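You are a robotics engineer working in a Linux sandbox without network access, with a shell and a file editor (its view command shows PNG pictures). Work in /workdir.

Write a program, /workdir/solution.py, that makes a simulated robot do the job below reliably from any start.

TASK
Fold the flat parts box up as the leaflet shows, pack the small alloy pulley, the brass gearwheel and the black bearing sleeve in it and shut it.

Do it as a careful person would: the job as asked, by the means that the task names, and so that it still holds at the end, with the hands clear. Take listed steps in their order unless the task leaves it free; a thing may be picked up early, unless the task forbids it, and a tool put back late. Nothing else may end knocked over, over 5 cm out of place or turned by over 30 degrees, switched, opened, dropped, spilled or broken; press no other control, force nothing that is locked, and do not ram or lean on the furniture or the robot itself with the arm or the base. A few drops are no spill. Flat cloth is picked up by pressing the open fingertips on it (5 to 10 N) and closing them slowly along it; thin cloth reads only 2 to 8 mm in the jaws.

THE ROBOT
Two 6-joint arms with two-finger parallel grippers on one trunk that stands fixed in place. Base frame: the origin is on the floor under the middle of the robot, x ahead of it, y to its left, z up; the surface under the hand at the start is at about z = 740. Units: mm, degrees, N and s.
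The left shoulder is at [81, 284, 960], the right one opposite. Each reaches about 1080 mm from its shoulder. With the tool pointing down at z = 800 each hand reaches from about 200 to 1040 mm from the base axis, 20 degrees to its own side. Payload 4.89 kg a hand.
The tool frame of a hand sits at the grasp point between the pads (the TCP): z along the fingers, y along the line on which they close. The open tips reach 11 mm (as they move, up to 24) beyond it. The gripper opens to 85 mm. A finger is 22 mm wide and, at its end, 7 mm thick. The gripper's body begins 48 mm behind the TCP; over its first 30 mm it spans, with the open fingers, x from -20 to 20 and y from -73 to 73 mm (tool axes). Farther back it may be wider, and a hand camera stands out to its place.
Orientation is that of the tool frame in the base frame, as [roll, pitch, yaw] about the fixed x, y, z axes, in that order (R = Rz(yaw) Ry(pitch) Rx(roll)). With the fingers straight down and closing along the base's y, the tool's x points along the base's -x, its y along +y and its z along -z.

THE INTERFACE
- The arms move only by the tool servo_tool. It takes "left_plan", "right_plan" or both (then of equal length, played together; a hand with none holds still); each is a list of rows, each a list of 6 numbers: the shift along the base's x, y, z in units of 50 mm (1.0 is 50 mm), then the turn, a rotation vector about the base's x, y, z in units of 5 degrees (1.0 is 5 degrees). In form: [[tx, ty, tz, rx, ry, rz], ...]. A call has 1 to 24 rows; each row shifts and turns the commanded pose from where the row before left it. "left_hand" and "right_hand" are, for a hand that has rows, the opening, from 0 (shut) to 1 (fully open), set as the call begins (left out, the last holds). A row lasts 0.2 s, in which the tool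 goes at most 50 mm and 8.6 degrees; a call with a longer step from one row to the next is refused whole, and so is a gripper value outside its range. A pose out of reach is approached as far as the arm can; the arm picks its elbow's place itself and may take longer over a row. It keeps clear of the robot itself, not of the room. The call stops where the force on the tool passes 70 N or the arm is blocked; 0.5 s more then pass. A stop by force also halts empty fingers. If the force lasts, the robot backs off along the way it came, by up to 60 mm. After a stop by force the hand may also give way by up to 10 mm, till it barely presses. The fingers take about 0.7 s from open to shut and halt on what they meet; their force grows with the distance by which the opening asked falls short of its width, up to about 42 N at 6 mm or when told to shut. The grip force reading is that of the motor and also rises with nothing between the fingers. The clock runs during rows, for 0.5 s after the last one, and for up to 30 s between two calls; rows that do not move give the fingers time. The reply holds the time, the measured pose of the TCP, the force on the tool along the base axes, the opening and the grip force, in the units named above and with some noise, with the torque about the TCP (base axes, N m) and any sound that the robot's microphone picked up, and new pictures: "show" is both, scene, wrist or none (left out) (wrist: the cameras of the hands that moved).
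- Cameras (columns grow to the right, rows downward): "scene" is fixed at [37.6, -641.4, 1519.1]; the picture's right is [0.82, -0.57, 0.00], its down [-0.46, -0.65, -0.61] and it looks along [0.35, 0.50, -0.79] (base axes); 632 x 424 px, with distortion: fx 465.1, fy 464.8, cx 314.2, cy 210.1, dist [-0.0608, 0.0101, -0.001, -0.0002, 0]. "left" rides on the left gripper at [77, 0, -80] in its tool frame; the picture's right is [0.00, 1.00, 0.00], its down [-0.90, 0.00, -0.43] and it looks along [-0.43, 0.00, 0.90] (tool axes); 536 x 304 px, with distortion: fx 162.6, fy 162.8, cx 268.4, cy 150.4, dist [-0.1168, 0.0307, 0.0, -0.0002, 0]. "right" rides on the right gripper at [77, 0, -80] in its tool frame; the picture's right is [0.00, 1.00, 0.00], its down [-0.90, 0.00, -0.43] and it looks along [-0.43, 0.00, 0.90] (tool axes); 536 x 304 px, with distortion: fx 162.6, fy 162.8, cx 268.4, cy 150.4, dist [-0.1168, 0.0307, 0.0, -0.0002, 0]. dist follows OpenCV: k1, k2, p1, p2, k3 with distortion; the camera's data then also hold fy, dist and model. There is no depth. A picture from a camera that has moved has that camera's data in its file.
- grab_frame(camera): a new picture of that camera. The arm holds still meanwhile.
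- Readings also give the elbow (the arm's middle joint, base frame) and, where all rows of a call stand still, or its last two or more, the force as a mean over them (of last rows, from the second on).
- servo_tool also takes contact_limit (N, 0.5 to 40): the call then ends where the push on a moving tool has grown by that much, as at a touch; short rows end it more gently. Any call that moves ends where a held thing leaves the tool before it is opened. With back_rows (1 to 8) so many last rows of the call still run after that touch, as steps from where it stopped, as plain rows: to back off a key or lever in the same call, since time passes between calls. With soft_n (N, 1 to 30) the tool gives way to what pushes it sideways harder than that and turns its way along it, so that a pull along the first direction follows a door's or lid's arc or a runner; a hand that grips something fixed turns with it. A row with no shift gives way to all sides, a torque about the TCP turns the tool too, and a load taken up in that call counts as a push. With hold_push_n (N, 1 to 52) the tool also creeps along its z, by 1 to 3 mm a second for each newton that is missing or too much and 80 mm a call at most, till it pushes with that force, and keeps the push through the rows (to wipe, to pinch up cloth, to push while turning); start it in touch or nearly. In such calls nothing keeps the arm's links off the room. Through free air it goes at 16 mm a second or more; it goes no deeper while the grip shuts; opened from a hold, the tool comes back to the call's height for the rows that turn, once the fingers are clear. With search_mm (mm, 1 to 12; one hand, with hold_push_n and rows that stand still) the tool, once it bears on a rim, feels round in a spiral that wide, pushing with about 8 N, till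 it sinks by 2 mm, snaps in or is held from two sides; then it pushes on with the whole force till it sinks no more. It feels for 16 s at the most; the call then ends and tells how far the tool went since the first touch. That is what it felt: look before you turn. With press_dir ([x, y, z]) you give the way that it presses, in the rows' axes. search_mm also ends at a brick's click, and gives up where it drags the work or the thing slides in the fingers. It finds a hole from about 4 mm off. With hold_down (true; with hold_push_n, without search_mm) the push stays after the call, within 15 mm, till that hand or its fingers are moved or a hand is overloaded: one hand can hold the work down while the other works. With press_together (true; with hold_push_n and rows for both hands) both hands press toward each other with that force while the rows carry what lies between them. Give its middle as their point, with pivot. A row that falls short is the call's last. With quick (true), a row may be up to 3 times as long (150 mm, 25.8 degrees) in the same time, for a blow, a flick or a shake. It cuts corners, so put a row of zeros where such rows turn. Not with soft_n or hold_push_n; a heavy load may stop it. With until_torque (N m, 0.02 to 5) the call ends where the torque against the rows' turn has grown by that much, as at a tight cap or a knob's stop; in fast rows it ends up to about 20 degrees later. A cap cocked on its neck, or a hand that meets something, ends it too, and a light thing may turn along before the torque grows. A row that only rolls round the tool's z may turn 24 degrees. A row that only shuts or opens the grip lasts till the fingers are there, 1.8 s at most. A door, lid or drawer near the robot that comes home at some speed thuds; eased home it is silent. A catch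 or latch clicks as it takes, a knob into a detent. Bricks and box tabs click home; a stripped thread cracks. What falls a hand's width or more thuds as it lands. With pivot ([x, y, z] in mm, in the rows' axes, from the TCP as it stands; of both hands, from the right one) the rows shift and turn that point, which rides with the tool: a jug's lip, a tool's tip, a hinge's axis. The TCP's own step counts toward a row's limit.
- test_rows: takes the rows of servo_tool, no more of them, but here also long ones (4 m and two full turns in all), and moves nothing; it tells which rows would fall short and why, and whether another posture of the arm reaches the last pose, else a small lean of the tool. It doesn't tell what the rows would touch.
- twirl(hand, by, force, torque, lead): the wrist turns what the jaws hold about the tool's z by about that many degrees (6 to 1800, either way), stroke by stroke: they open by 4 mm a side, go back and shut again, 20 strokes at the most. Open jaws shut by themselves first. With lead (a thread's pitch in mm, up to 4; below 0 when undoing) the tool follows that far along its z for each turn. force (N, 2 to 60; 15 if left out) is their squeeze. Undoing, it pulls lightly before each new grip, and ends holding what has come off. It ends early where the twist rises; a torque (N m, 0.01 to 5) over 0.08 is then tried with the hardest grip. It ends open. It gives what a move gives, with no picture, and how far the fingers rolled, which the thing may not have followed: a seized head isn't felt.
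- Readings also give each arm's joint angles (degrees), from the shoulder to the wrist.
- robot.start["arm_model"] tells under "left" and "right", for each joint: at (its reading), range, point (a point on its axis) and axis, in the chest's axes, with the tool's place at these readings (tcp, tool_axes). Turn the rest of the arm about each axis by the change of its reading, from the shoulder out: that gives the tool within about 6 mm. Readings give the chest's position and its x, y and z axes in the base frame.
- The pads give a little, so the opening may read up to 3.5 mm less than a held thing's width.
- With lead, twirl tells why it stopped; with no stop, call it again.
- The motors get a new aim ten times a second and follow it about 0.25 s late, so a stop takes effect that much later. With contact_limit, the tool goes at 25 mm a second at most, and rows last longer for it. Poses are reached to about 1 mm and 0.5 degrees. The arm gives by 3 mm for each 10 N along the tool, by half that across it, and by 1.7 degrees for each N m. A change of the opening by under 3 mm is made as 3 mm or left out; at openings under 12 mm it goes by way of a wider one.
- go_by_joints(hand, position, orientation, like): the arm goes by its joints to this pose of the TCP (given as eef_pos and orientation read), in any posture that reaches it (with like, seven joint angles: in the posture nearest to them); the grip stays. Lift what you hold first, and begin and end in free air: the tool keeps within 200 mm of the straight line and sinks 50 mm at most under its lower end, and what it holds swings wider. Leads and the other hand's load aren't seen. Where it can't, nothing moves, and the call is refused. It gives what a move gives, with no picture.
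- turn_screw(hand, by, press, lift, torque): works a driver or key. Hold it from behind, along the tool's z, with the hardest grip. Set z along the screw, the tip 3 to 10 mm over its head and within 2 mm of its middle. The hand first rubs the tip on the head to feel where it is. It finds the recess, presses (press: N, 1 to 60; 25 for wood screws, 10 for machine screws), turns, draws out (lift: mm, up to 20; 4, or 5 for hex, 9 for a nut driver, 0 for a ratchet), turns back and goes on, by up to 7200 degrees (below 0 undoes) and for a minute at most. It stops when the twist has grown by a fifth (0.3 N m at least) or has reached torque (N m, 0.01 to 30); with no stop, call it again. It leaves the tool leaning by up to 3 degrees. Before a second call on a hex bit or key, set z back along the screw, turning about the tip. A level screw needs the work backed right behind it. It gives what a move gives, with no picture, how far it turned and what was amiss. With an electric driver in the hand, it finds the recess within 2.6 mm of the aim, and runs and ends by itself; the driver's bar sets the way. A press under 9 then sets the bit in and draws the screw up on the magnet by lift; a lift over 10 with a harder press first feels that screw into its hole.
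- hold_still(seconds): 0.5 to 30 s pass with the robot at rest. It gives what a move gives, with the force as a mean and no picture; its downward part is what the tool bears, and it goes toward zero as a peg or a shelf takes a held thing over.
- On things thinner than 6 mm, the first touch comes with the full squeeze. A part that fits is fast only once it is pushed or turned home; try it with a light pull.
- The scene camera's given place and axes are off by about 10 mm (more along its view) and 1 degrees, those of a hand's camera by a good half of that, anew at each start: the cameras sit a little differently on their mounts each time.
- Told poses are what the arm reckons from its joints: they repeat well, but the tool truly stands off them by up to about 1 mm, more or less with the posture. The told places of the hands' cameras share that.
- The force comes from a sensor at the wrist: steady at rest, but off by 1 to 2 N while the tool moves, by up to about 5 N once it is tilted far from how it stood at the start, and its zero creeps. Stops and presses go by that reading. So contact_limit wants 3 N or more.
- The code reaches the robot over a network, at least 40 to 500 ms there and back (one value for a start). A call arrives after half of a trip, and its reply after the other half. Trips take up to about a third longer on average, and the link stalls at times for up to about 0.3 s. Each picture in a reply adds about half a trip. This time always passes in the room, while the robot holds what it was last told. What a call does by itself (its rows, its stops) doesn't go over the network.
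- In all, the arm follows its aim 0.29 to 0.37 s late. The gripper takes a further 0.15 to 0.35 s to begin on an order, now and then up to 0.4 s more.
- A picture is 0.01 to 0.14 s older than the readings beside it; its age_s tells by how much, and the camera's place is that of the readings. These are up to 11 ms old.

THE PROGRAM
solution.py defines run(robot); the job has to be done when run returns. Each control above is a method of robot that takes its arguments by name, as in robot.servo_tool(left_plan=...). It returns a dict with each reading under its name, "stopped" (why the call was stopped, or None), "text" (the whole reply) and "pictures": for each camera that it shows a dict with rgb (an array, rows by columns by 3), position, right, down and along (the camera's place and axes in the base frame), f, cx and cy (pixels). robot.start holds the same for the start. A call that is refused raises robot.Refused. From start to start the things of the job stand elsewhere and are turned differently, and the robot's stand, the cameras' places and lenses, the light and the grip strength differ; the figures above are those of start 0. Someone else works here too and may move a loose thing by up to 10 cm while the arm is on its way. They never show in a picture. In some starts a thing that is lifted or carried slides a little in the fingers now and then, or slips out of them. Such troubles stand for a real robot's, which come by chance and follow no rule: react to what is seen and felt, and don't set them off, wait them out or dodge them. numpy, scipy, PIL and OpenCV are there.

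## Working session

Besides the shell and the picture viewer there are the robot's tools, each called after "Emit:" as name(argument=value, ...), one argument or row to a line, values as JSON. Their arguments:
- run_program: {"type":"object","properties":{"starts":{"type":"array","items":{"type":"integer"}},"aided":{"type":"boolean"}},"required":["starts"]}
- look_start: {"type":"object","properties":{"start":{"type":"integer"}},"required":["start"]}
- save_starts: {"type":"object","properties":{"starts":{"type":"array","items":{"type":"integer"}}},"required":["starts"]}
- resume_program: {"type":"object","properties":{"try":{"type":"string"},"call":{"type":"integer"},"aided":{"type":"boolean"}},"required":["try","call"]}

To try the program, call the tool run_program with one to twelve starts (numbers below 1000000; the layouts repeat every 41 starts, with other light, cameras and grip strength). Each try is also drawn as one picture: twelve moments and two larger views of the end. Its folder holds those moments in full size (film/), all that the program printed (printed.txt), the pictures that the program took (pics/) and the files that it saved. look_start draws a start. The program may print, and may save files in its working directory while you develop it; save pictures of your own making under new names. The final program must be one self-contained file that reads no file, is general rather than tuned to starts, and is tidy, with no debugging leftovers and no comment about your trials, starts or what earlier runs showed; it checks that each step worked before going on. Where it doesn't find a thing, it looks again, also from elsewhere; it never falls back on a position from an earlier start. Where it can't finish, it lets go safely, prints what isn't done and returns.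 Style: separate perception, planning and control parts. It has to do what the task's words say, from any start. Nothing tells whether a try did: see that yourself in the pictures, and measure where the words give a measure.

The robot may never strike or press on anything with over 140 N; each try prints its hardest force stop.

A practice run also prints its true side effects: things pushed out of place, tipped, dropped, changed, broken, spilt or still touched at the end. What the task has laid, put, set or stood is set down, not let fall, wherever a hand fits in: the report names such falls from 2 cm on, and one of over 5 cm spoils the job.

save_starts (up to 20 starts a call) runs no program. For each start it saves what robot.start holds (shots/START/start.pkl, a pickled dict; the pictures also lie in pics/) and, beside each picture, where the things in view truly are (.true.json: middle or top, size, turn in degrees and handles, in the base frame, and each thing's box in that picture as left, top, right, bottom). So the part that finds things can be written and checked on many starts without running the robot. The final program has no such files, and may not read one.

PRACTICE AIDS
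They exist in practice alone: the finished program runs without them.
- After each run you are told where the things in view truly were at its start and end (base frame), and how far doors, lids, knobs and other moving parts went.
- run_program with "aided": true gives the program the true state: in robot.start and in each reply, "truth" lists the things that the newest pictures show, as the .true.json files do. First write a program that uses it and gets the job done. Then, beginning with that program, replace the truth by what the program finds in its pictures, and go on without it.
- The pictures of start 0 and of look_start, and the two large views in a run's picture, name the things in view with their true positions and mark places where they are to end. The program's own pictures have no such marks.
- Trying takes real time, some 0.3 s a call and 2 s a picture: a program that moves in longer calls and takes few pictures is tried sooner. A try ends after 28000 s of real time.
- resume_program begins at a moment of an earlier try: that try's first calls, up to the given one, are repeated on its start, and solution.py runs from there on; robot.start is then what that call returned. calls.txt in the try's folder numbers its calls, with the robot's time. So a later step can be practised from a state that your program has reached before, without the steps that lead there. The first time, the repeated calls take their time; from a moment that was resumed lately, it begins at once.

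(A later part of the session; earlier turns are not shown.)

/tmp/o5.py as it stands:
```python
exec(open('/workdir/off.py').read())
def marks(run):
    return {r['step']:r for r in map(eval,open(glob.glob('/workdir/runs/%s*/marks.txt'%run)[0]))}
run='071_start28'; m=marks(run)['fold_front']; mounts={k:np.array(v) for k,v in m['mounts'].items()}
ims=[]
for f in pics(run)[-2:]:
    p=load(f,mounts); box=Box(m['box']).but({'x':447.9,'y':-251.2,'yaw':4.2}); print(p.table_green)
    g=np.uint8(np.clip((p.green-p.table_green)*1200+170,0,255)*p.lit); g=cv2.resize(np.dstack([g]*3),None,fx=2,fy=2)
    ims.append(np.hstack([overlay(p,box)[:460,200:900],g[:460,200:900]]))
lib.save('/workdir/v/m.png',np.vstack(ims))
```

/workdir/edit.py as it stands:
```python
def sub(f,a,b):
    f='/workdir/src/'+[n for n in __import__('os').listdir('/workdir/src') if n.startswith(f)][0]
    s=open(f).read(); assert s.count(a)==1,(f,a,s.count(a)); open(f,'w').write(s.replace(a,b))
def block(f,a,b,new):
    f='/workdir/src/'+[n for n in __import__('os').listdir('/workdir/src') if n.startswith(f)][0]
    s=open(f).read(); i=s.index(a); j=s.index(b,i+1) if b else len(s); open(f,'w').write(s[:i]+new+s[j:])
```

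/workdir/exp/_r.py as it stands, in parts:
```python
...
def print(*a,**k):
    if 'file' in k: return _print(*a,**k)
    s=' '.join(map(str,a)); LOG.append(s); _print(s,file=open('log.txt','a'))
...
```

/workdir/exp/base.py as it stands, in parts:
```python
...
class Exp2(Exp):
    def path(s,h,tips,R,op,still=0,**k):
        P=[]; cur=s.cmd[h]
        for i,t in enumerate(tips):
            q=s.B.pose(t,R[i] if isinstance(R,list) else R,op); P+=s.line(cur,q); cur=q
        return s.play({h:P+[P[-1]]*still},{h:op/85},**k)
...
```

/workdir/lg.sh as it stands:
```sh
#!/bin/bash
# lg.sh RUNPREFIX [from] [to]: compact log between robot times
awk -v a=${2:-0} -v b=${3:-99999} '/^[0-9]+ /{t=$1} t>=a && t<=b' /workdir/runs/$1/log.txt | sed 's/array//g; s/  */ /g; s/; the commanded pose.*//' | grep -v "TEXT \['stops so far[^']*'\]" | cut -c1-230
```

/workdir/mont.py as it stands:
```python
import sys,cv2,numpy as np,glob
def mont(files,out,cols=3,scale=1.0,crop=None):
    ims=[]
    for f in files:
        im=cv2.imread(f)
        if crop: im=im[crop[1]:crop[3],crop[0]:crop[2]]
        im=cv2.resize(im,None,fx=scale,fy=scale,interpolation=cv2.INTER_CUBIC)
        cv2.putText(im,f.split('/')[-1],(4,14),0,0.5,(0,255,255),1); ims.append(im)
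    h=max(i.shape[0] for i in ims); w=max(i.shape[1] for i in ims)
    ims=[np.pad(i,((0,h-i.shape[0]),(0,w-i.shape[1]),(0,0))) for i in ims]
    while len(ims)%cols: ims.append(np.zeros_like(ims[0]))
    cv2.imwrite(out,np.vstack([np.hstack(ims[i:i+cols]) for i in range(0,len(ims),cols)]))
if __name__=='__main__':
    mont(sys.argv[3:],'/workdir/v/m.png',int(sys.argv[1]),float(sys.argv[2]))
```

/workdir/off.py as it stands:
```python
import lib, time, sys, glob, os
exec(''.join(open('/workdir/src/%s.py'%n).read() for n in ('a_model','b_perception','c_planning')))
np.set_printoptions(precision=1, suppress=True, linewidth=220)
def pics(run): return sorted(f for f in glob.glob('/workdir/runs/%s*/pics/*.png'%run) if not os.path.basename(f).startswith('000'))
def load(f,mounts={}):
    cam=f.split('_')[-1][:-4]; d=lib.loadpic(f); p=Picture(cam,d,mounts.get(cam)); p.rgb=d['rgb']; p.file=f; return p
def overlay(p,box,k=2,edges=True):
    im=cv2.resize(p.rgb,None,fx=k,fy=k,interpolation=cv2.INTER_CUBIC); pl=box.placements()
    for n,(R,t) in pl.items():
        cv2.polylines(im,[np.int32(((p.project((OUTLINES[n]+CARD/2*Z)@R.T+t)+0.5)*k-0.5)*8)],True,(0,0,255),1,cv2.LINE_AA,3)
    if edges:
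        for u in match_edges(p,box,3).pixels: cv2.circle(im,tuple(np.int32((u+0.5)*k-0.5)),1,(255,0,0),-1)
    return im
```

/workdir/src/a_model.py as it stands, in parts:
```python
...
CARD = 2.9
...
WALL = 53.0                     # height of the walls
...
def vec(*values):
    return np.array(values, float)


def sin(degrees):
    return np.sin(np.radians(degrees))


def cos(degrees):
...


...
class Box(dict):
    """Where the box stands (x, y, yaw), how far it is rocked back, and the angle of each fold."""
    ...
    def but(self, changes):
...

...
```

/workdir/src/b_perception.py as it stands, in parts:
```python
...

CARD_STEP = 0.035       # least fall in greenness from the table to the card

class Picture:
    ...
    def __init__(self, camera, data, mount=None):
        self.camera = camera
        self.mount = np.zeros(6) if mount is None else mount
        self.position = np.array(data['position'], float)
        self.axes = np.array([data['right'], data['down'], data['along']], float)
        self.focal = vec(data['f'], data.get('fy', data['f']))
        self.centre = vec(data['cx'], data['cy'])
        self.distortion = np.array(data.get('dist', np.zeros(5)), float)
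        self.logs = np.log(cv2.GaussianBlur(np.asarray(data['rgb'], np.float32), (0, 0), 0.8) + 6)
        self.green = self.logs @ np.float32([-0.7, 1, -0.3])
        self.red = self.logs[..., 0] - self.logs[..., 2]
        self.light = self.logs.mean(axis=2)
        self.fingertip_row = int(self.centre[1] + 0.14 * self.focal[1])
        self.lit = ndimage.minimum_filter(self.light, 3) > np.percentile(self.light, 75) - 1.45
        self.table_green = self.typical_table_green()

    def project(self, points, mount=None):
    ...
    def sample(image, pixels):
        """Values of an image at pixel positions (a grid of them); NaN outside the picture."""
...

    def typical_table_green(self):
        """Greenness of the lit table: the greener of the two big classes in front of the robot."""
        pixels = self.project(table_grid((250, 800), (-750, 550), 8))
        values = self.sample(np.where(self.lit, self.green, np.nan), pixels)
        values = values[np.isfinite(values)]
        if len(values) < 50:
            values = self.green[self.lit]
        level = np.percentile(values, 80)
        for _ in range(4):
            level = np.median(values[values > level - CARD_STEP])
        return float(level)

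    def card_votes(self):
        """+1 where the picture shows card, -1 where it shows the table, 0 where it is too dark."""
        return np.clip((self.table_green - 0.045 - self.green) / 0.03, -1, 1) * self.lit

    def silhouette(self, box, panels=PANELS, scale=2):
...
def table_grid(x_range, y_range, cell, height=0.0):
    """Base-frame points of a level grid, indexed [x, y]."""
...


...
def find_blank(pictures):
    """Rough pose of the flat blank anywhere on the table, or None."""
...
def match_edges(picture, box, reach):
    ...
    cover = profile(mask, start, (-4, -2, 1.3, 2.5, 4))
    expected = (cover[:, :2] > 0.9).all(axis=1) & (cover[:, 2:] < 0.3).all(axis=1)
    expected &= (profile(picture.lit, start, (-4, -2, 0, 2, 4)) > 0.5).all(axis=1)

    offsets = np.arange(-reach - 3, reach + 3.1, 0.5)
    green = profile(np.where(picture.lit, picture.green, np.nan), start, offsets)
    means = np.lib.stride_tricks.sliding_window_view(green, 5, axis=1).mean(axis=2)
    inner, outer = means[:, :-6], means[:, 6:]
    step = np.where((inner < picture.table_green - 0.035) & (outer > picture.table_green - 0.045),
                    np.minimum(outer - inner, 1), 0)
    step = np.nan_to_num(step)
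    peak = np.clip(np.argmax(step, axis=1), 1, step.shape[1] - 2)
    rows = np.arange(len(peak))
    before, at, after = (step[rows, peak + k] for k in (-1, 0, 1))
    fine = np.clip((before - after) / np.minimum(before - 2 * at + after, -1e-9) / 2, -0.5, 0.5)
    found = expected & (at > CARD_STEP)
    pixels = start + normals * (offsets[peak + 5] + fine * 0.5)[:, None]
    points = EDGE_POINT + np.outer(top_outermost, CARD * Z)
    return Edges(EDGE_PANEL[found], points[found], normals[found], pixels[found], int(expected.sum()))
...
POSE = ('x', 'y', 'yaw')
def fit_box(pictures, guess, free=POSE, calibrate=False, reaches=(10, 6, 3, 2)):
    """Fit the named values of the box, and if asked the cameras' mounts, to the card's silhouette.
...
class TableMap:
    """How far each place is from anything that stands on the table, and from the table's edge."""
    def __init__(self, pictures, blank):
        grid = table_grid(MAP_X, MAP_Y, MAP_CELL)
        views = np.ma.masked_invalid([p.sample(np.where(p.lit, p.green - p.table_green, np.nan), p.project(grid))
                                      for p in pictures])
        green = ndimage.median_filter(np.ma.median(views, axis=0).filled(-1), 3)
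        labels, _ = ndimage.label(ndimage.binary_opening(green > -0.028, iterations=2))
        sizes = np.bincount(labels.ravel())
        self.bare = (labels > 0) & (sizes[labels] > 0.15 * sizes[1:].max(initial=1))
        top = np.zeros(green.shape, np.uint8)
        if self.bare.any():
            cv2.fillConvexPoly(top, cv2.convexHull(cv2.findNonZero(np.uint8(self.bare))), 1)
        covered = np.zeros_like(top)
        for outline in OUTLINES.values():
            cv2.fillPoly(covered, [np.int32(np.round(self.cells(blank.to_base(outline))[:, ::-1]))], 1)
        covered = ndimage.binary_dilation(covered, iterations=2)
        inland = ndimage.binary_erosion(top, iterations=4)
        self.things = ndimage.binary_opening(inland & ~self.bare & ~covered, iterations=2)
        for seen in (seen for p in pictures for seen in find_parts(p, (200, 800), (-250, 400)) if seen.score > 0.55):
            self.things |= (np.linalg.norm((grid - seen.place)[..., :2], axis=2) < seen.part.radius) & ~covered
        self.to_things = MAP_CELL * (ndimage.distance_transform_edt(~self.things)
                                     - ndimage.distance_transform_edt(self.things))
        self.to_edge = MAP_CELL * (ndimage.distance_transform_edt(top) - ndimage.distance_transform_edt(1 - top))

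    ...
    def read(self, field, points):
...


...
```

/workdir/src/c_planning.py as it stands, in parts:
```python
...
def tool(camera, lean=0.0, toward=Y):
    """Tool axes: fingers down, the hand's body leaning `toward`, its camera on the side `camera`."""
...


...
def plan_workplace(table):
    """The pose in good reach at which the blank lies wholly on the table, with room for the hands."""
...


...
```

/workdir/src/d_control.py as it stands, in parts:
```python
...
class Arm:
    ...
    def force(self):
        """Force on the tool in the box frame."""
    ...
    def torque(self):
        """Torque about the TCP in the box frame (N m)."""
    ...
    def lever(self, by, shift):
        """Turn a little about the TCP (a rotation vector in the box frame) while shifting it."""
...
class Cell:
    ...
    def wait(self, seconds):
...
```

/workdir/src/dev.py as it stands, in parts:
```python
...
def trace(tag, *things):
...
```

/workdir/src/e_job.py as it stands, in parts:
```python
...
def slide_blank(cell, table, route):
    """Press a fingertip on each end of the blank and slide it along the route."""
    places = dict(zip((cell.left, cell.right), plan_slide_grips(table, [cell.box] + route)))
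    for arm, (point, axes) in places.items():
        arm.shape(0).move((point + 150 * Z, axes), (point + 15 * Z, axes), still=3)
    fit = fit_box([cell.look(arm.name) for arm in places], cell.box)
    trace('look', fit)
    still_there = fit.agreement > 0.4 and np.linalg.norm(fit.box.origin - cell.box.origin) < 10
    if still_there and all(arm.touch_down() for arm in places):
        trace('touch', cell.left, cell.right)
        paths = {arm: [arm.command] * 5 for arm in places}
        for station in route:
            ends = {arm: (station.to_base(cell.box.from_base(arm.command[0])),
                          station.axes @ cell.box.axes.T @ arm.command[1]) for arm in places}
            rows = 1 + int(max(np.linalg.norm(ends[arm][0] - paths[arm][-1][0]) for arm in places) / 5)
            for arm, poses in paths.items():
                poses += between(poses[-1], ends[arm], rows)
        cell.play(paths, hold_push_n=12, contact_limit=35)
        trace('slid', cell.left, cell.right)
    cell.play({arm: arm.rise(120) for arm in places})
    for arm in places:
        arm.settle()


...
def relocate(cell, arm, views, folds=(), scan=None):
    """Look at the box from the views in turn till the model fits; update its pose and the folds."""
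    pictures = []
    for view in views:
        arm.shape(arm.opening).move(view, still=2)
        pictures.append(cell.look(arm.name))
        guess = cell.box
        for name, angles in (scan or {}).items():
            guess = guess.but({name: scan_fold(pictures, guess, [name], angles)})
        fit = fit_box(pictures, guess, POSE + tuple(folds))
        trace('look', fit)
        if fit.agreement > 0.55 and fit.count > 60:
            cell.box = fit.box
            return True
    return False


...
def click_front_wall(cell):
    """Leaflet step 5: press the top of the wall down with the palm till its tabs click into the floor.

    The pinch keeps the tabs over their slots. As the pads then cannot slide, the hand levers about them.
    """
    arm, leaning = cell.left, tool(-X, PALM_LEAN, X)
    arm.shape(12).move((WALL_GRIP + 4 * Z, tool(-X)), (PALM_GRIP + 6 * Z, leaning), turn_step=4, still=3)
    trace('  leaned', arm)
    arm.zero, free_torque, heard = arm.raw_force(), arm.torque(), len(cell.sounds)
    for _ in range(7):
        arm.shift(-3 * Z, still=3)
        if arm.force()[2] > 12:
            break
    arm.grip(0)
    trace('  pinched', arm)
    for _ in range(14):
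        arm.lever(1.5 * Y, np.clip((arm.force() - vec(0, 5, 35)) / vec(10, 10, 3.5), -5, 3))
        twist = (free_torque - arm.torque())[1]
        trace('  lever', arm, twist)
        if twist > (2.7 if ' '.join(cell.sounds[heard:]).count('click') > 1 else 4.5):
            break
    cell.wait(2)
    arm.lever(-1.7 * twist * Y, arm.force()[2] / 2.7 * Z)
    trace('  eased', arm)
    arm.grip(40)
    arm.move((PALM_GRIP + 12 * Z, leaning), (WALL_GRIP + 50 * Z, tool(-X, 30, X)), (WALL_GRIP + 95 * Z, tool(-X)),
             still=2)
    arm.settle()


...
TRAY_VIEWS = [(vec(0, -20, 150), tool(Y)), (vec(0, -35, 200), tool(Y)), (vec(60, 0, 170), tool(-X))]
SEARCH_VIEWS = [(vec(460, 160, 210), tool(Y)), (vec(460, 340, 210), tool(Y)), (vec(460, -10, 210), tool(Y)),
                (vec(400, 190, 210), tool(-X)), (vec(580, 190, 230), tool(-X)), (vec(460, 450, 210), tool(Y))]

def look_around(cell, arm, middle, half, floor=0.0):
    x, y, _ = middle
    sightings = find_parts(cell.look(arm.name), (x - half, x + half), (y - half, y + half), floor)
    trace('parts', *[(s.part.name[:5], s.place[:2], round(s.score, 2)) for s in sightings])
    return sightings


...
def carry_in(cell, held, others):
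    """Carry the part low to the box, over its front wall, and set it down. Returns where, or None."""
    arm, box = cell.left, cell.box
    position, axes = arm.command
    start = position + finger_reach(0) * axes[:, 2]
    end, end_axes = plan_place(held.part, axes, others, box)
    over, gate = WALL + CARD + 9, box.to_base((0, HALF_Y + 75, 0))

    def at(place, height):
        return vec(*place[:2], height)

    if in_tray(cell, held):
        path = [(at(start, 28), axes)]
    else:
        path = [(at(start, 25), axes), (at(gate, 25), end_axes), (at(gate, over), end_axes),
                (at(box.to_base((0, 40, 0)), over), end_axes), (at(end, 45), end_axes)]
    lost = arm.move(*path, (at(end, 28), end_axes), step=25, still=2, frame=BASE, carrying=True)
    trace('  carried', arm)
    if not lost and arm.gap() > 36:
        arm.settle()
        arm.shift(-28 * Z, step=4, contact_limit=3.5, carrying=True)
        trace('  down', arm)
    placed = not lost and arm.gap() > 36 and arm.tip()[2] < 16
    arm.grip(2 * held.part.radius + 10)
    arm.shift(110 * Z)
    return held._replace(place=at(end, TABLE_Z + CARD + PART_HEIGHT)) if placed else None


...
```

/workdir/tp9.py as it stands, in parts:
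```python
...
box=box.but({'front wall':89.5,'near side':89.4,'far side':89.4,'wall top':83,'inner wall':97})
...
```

```bash
cd /workdir && cat > /tmp/o7.py <<'E'
exec(open('/workdir/off.py').read())
from multiprocessing import Pool
def one(run):
    ps=[load(f) for f in pics(run)[:7]]
    r=find_blank(ps); fit=fit_box(ps,r,calibrate=True,reaches=(14,8,4,2,2)); t=TableMap(ps,fit.box)
    return '%s %.1f %.1f %.1f a%.2f n%d %s'%(run[4:],*(fit.box[k] for k in POSE),fit.agreement,fit.count,plan_workplace(t))
runs=[os.path.basename(d) for d in sorted(glob.glob('/workdir/runs/068*')+glob.glob('/workdir/runs/071*')+glob.glob('/workdir/runs/065_start3[28]'))]
cv2.setNumThreads(1)
print('\n'.join(Pool(6).map(one,runs)))
E
OMP_NUM_THREADS=1 python3 /tmp/o7.py > /tmp/before.txt
python3 - <<'E'
from edit import *
sub('b_',"CARD_STEP = 0.035       # least fall in greenness from the table to the card","CARD_FALL = 0.088       # usual fall in greenness from the table to the card\nCARD_STEP = 0.033       # the least of it that counts as an edge")
sub('b_',"""        self.logs = np.log(cv2.GaussianBlur(np.asarray(data['rgb'], np.float32), (0, 0), 0.8) + 6)
        self.green = self.logs @ np.float32([-0.7, 1, -0.3])
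        self.red = self.logs[..., 0] - self.logs[..., 2]
        self.light = self.logs.mean(axis=2)
""","""        logs = np.log(cv2.GaussianBlur(np.asarray(data['rgb'], np.float32), (0, 0), 0.8) + 6)
        self.red = logs[..., 0] - logs[..., 2]
        self.light = logs.mean(axis=2)
""")
sub('b_',"        self.table_green = self.typical_table_green()\n","        self.green = self.against_table(logs @ np.float32([-0.7, 1, -0.3]))\n")
block('b_',"    def typical_table_green","    def card_votes",'''    def against_table(self, green):
        """Greenness reckoned from that of the lit table, and stretched where glare pales the card."""
        pixels = self.project(table_grid((250, 800), (-750, 550), 8))
        layers = np.dstack([np.where(self.lit, green, np.nan), self.red])
        samples = self.sample(layers, pixels)
        samples = samples[np.isfinite(samples[..., 0])]
        greens, reds = (samples if len(samples) >= 50 else layers[self.lit]).T
        level = np.percentile(greens, 80)
        for _ in range(4):
            level = np.median(greens[greens > level - CARD_STEP])
        card = (greens < level - 0.025) & (reds > np.median(reds[greens > level - 0.02]) + 0.06)
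        fall = level - np.median(greens[card]) if card.sum() > 30 else CARD_FALL
        return np.float32((green - level) * CARD_FALL / np.clip(fall, 0.05, CARD_FALL))

''')
sub('b_',"(self.table_green - 0.045 - self.green) / 0.03","(-CARD_FALL / 2 - self.green) / 0.03")
sub('b_',"""np.where((inner < picture.table_green - 0.035) & (outer > picture.table_green - 0.045),
                    np.minimum(outer - inner, 1), 0)
    step = np.nan_to_num(step)""","""np.where((inner < -CARD_STEP) & (outer > -CARD_FALL / 2), np.minimum(outer - inner, 1), 0)""")
sub('b_',"""p.sample(np.where(p.lit, p.green - p.table_green, np.nan), p.project(grid))
                                      for p in pictures])""","""p.sample(np.where(p.lit, p.green, np.nan), p.project(grid)) for p in pictures])""")
block('e_',"    for _ in range(14):\n        arm.lever","    arm.lever(-1.7",'''    seated = 0
    for push in np.minimum(48, np.arange(30, 70, 3)):
        arm.lever(1.5 * Y, np.clip((arm.force() - vec(0, 5, push)) / vec(10, 10, 3.5), -5, 3))
        twist = (free_torque - arm.torque())[1]
        trace('  lever', arm, twist)
        seated += ' '.join(cell.sounds[heard:]).count('click') > 1
        if seated > 2 or twist > 5:
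            break
    cell.wait(3)
''')
E
OMP_NUM_THREADS=1 python3 /tmp/o7.py > /tmp/after.txt; paste /tmp/before.txt <(cut -d' ' -f2- /tmp/after.txt) | sed 's/  */ /g'; sed -i 's/print(p.table_green)/print(fit_box([p],box)[2:])/; s/p.green-p.table_green/p.green/' /tmp/o5.py; python3 /tmp/o5.py; python3 tp9.py 2>&1 | tail -4
```

```text
start32 358.9 -180.4 -2.9 a0.59 n915 [ 425. -260. 8.]	359.0 -180.4 -2.9 a0.63 n965 [ 425. -270. 8.]
start38 371.7 -239.2 -9.8 a0.79 n1090 [ 435. -280. 4.]	371.7 -239.2 -9.8 a0.78 n1090 [ 430. -280. 4.]
start18 402.4 -204.6 26.3 a0.80 n1281 [ 445. -260. 6.]	402.4 -204.6 26.3 a0.81 n1284 [ 445. -260. 6.]
start19 456.9 -200.2 0.9 a0.69 n1495 [ 435. -260. 8.]	456.9 -200.2 0.9 a0.77 n1615 [ 430. -270. 8.]
start22 488.6 -237.9 -15.2 a0.55 n1087 [ 470. -260. 2.]	488.6 -237.8 -15.2 a0.66 n1452 [ 475. -250. 4.]
start26 535.1 -114.5 37.2 a0.87 n1562 [ 475. -260. 2.]	535.2 -114.5 37.2 a0.88 n1573 [ 475. -260. 2.]
start28 505.3 -61.5 -8.6 a0.46 n1107 [ 450. -240. 6.]	505.3 -61.5 -8.6 a0.73 n1579 [ 440. -260. 6.]
start35 385.9 -100.6 2.9 a0.97 n1232 [ 440. -260. 6.]	385.9 -100.6 2.9 a0.97 n1237 [ 440. -260. 6.]
start39 403.1 -144.0 7.0 a0.96 n1333 [ 410. -290. 4.]	403.1 -144.0 7.0 a0.96 n1338 [ 410. -290. 4.]
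start40 526.9 -208.8 -31.7 a0.79 n1454 [ 475. -260. 2.]	526.9 -208.8 -31.7 a0.80 n1464 [ 475. -260. 2.]
start6 569.4 -244.3 -31.6 a0.83 n1580 [ 475. -260. 2.]	569.4 -244.3 -31.6 a0.85 n1595 [ 475. -260. 2.]
start9 399.2 -35.7 22.4 a0.87 n1390 [ 425. -270. 6.]	399.2 -35.7 22.4 a0.88 n1391 [ 425. -270. 6.]
start20 418.6 -178.4 9.5 a0.70 n1279 [ 445. -260. 6.]	418.5 -178.4 9.5 a0.72 n1286 [ 445. -260. 6.]
start23 433.9 -29.7 -0.5 a0.98 n1353 [ 445. -260. 6.]	433.9 -29.7 -0.5 a0.98 n1354 [ 445. -260. 6.]
start25 446.7 -80.6 -21.5 a0.63 n1193 [ 445. -260. 6.]	446.7 -80.6 -21.5 a0.63 n1193 [ 445. -260. 6.]
start27 436.4 -1.1 -31.0 a0.63 n1057 [ 445. -260. 6.]	436.4 -1.1 -31.0 a0.64 n1065 [ 445. -260. 6.]
start28 505.4 -61.6 -8.6 a0.45 n1098 [ 450. -240. 6.]	505.3 -61.5 -8.6 a0.72 n1579 [ 440. -260. 6.]
start30 485.5 -181.2 -29.7 a0.73 n1362 [ 445. -260. 6.]	485.5 -181.2 -29.7 a0.74 n1380 [ 445. -260. 6.]
start39 403.2 -144.0 7.0 a0.97 n1331 [ 410. -290. 4.]	403.2 -144.0 7.0 a0.97 n1334 [ 410. -290. 4.]
start5 472.1 -58.5 -23.4 a0.73 n1217 [ 445. -260. 6.]	472.1 -58.5 -23.4 a0.73 n1217 [ 445. -260. 6.]
(0.7570093457943925, 162)
(0.7579908675799086, 166)
354_left.png [('small', array([ 445.5, -217. ]), 0.87), ('black', array([ 394.5, -274. ]), 0.73)] 0.6 [ 444.5 -248.     1.5] 0.88 94
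356_left.png [('small', array([ 445.5, -217. ]), 0.89), ('black', array([ 396. , -272.5]), 0.74)] 0.6 [ 444.6 -247.7    1.7] 0.87 90
358_left.png [('small', array([ 444., -217.]), 0.92), ('black', array([ 396., -271.]), 0.69)] 0.7 [ 444.2 -247.5    1.5] 0.77 122
361_left.png [('small', array([ 444. , -215.5]), 0.93), ('black', array([ 396., -268.]), 0.74)] 0.7 [ 446.  -246.8    1.5] 0.86 87
```

```bash
cd /workdir && python3 - <<'E'
import glob,re,numpy as np
for d in sorted(glob.glob('/workdir/runs/0[5-9]*/log.txt')):
    L=open(d).read().split('\n'); out=[]; prev=None; slid=False;t=0
    for l in L:
        m=re.match(r'(\d+) ',l)
        if m: t=int(m[1])
        if ' slid ' in l: slid=True
        m=re.search(r'(look|survey) x=(\S+) y=(\S+) yaw=(\S+).*agree (\S+)',l)
        if m:
            p=np.array([float(m[2]),float(m[3])])
            if float(m[5])<0.5: out.append('low%s@%d'%(m[5],t))
            elif prev is not None and not slid and np.linalg.norm(p-prev)>17: out.append('jump%.0f@%d'%(np.linalg.norm(p-prev),t))
            if float(m[5])>=0.5: prev=p; slid=False
        m=re.search(r'gripped.*op (\S+)',l)
        if m and not 36<float(m[1])<57: out.append('empty@%d'%t)
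        m=re.search(r'(carried|down).*op (\S+)',l)
        if m and not 36<float(m[2])<57: out.append('slip@%d'%t)
    n=sum(' slid ' in l for l in L); g=sum('gripped' in l for l in L)
    if n and (out or g>3 or n>2): print(d.split('/')[-2],'slides',n,'grips',g,*out[:6])
E
head -5 tp8.py | cut -c1-150
```

```text
053_start1 slides 1 grips 6
053_start6 slides 3 grips 0
060_start19 slides 1 grips 0 low0.40@39 low0.47@83
060_start6 slides 3 grips 0
065_start38 slides 2 grips 4 empty@639
065_start6 slides 3 grips 13 empty@737
068_start18 slides 1 grips 3 low0.45@47
068_start19 slides 1 grips 3 low0.43@43
068_start28 slides 3 grips 0 low0.46@27 low0.46@58 low0.42@89 low0.49@120 low0.45@150
068_start35 slides 2 grips 3 low0.47@904
068_start6 slides 4 grips 3
068_start9 slides 2 grips 4 empty@738
071_start23 slides 1 grips 4 jump19@558 slip@617
071_start25 slides 2 grips 3 low0.47@42
071_start28 slides 2 grips 0 low0.45@27 low0.49@379 low0.48@380
071_start30 slides 2 grips 4 low0.42@42 empty@677
from off import *
import kin
def feas(p,R,op=60,h='left'):
    q,ok=kin.ik(h,np.array(p)-R[:,2]*20,R); C=kin.caps(h,q,op)
    return int(min(kin.inrange(h,q)*4,kin.gap({'w1':C['w1']},{'base':C['base']})[0]-40,kin.selfgap(C)[0])) if ok else -99
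```

```bash
cd /workdir && ./lg.sh 071_start23 598 660 | grep -v TRUE | cut -c1-170; python3 - <<'E'
from edit import *
sub('e_',"still_there = fit.agreement > 0.4 and","still_there = fit.agreement > 0.3 and")
sub('e_',"if fit.agreement > 0.55 and fit.count > 60:","if fit.agreement > (0.42 if view is views[-1] else 0.55) and fit.count > 60:")
E
grep -n "views" src/e_job.py | head -20
```

```text
601 parts ('brass', ([421. , 271.5]), 0.92)
606 parts ('brass', ([421. , 271.5]), 0.89) ('black', ([409. , 379.5]), 0.76)
612 gripped l tip [ 40.9 510.3 4.4] F [-0.5 0.3 0.6] op 47.6
 TEXT ['stopped in row 22 (left hand): the held thing left the tool
617 carried l tip [ 0.3 82.1 65.9] F [-1. 0.6 -1.1] op 14.8
624 look x=438.7 y=-240.7 yaw=6.6 agree 0.86 n 76 
626 parts
628 parts
632 parts
636 parts
639 parts ('small', ([323.5, 363. ]), 0.62) ('black', ([406. , 379.5]), 0.77)
644 parts ('small', ([325. , 361.5]), 0.91)
650 gripped l tip [-44.6 610.7 6.3] F [-0.7 0.1 0.6] op 51.3
659 carried l tip [-38. -13.2 31.6] F [-0.9 -0.3 -0.6] op 51.3
81:def relocate(cell, arm, views, folds=(), scan=None):
82:    """Look at the box from the views in turn till the model fits; update its pose and the folds."""
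84:    for view in views:
92:        if fit.agreement > (0.42 if view is views[-1] else 0.55) and fit.count > 60:
153:def fold_flap(cell, arm, flap, views, wanted):
161:        if not relocate(cell, arm, views, [flap.name], {flap.name: np.arange(0, wanted + 12, 4)}):
212:def fold_ears(cell, arm, end, views):
220:            if not relocate(cell, arm, views, folds, {name: np.arange(-35, 96, 10)}):
321:    views = [(vec(0, -190, 130), tool(-Y)), (vec(0, -230, 180), tool(-Y))]
322:    if not relocate(cell, cell.right, views):
324:    fold_ears(cell, cell.right, 'back', views)
```

```bash
cd /workdir && ./lg.sh 071_start23 660 740 | grep -v TRUE | cut -c1-150; ls runs/071_start23/pics/*left.png | tail -22 | sed 's/.*\///' | tr '\n' ' '; python3 mont.py 2 1.1 $(ls runs/071_start23/pics/*left.png | tail -21 | sed -n '2p;5p')
```

```text
661 down l tip [-38.4 -13.2 9.2] F [0.9 0. 1. ] op 51.3
668 look x=438.8 y=-240.8 yaw=6.4 agree 0.89 n 76 
670 parts ('small', ([ 401.8, -258.3]), 0.93)
674 parts
677 parts ('black', ([406., 378.]), 0.77)
681 parts ('black', ([409., 378.]), 0.71)
687 gripped l tip [ 39.9 618.9 3.5] F [-0.9 0.4 0.7] op 43.2
696 carried l tip [ 38. -13.4 30.1] F [-0.6 -0.2 -0.5] op 43.2
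698 down l tip [ 37.7 -13.6 6.4] F [-0.4 0.1 0.6] op 43.2
706 look x=438.9 y=-240.5 yaw=6.5 agree 0.87 n 74 
707 parts ('small', ([ 401.9, -258. ]), 0.93) ('black', ([ 476.9, -250.5]), 0.91)
711 parts
714 parts
717 parts ('black', ([419.5, -96.5]), 0.6)
722 parts ('brass', ([ 422.5, -102.5]), 0.88)
730 gripped l tip [ -0.6 138.6 4.1] F [0.6 0.6 0.2] op 47.6
734 carried l tip [-0.3 34.2 31.2] F [ 0.6 0.1 -1.8] op 47.6
736 down l tip [ 0. 34.9 7.1] F [-0.1 0.5 0.2] op 47.6
306_left.png 308_left.png 316_left.png 318_left.png 320_left.png 322_left.png 325_left.png 327_left.png 329_left.png 339_left.png 342_left.png 344_left.png 346_left.png 348_left.png 359_left.png 361_left.png 363_left.png 365_left.png 367_left.png 369_left.png 378_left.png 381_left.png 
```

View /workdir/v/m.png

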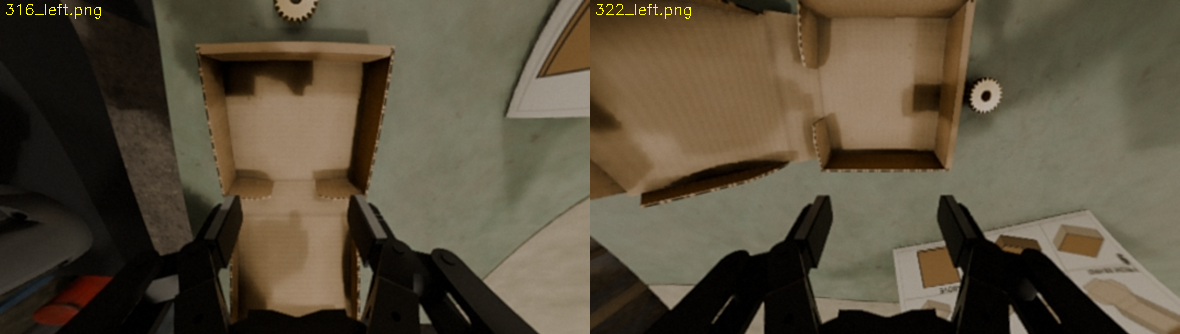

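```bash
cd /workdir && python3 - <<'E'
from edit import *
block('e_',"SEARCH_VIEWS = [","def look_around","""SEARCH_VIEWS = ([(vec(460, y, 210), tool(Y)) for y in (-150, 10, 170, 330, 450)]
                + [(vec(400, 190, 210), tool(-X)), (vec(580, 190, 230), tool(-X)), (vec(560, -130, 230), tool(-X))])


""")
sub('e_',"over, gate = WALL + CARD + 9,","over, gate = WALL + CARD + 16,")
sub('e_',"path = [(at(start, 25), axes), (at(gate, 25), end_axes),","path = [(at(start, 30), axes), (at(gate, 30), end_axes),")
E
cat > /tmp/o8.py <<'E'
exec(open('/workdir/off.py').read())
def marks(run):
    return {r['step']:r for r in map(eval,open(glob.glob('/workdir/runs/%s*/marks.txt'%run)[0]))}
def search_pose(pictures, box):
    votes=[p.card_votes() for p in pictures]
    def score(b): return sum(float(np.sum(p.silhouette(b,scale=1)*v)) for p,v in zip(pictures,votes))
    for step in (32,32,16,16,8,4):
        for name,by in (('x',step),('y',step),('yaw',step/4)):
            box=max((box.but({name:box[name]+k*by}) for k in (0,-1,1)),key=score)
    return box
rng=np.random.default_rng(0)
for run,step,idx in (('071_start23','pack_parts',-3),('071_start30','pack_parts',-3),('071_start28','fold_front',-1),('071_start5','shut_lid',-1),('071_start20','pack_parts',-3)):
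    m=marks(run)[step]; mounts={k:np.array(v) for k,v in m['mounts'].items()}; box=Box(m['box'])
    p=load(pics(run)[idx],mounts); out=[]
    for d in (20,40,60,90):
        ok=np.zeros(3,int); bad=np.zeros(3,int)
        for k in range(6):
            a=rng.uniform(0,360); g=box.but({'x':box['x']+d*cos(a),'y':box['y']+d*sin(a),'yaw':box['yaw']+rng.uniform(-1,1)*d/5})
            t=time.time()
            for i,f in enumerate((fit_box([p],g),fit_box([p],g,reaches=(30,20,10,6,3,2)),fit_box([p],search_pose([p],g)))):
                right=np.linalg.norm(f.box.origin-box.origin)<5; acc=f.agreement>0.42 and f.count>60
                ok[i]+=right and acc; bad[i]+=acc and not right
        out.append('%d:%s/%s'%(d,ok,bad))
    print(run,*out,'%.1fs'%(time.time()-t))
E
python3 /tmp/o8.py
```

```text
071_start23 20:[6 6 6]/[0 0 0] 40:[2 5 6]/[0 0 0] 60:[0 3 6]/[0 0 0] 90:[0 0 5]/[0 0 0] 0.6s
071_start30 20:[3 6 6]/[0 0 0] 40:[0 5 6]/[0 0 0] 60:[0 5 6]/[0 0 0] 90:[0 0 6]/[0 0 0] 0.4s
071_start28 20:[6 6 6]/[0 0 0] 40:[3 6 6]/[0 0 0] 60:[2 6 6]/[0 0 0] 90:[0 4 6]/[0 0 0] 0.6s
071_start5 20:[6 6 6]/[0 0 0] 40:[5 6 6]/[1 0 0] 60:[4 6 6]/[2 0 0] 90:[2 6 6]/[2 0 0] 0.6s
071_start20 20:[0 6 6]/[0 0 0] 40:[0 5 6]/[0 0 0] 60:[0 3 6]/[0 0 0] 90:[0 0 6]/[0 0 0] 0.4s
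```

```bash
cd /workdir && ls && wc -l src/* && cat /tmp/o8.py
```

```text
__pycache__
bak
build.sh
chk.py
cl.sh
edit.py
exp
kin.py
last.sh
lg.sh
lib.py
mont.py
off.py
pics
res.py
runs
scan.py
shots
solution.py
src
start0
summ.py
t1.py
t2.py
t3.py
t4.py
t5.py
tp1.py
tp2.py
tp3.py
tp4.py
tp5.py
tp6.py
tp7.py
tp8.py
tp9.py
v
  162 src/a_model.py
  280 src/b_perception.py
  236 src/c_planning.py
  211 src/d_control.py
   38 src/dev.py
  619 src/e_job.py
 1546 total
exec(open('/workdir/off.py').read())
def marks(run):
    return {r['step']:r for r in map(eval,open(glob.glob('/workdir/runs/%s*/marks.txt'%run)[0]))}
def search_pose(pictures, box):
    votes=[p.card_votes() for p in pictures]
    def score(b): return sum(float(np.sum(p.silhouette(b,scale=1)*v)) for p,v in zip(pictures,votes))
    for step in (32,32,16,16,8,4):
        for name,by in (('x',step),('y',step),('yaw',step/4)):
            box=max((box.but({name:box[name]+k*by}) for k in (0,-1,1)),key=score)
    return box
rng=np.random.default_rng(0)
for run,step,idx in (('071_start23','pack_parts',-3),('071_start30','pack_parts',-3),('071_start28','fold_front',-1),('071_start5','shut_lid',-1),('071_start20','pack_parts',-3)):
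    m=marks(run)[step]; mounts={k:np.array(v) for k,v in m['mounts'].items()}; box=Box(m['box'])
    p=load(pics(run)[idx],mounts); out=[]
    for d in (20,40,60,90):
        ok=np.zeros(3,int); bad=np.zeros(3,int)
        for k in range(6):
            a=rng.uniform(0,360); g=box.but({'x':box['x']+d*cos(a),'y':box['y']+d*sin(a),'yaw':box['yaw']+rng.uniform(-1,1)*d/5})
            t=time.time()
            for i,f in enumerate((fit_box([p],g),fit_box([p],g,reaches=(30,20,10,6,3,2)),fit_box([p],search_pose([p],g)))):
                right=np.linalg.norm(f.box.origin-box.origin)<5; acc=f.agreement>0.42 and f.count>60
                ok[i]+=right and acc; bad[i]+=acc and not right
        out.append('%d:%s/%s'%(d,ok,bad))
    print(run,*out,'%.1fs'%(time.time()-t))
```

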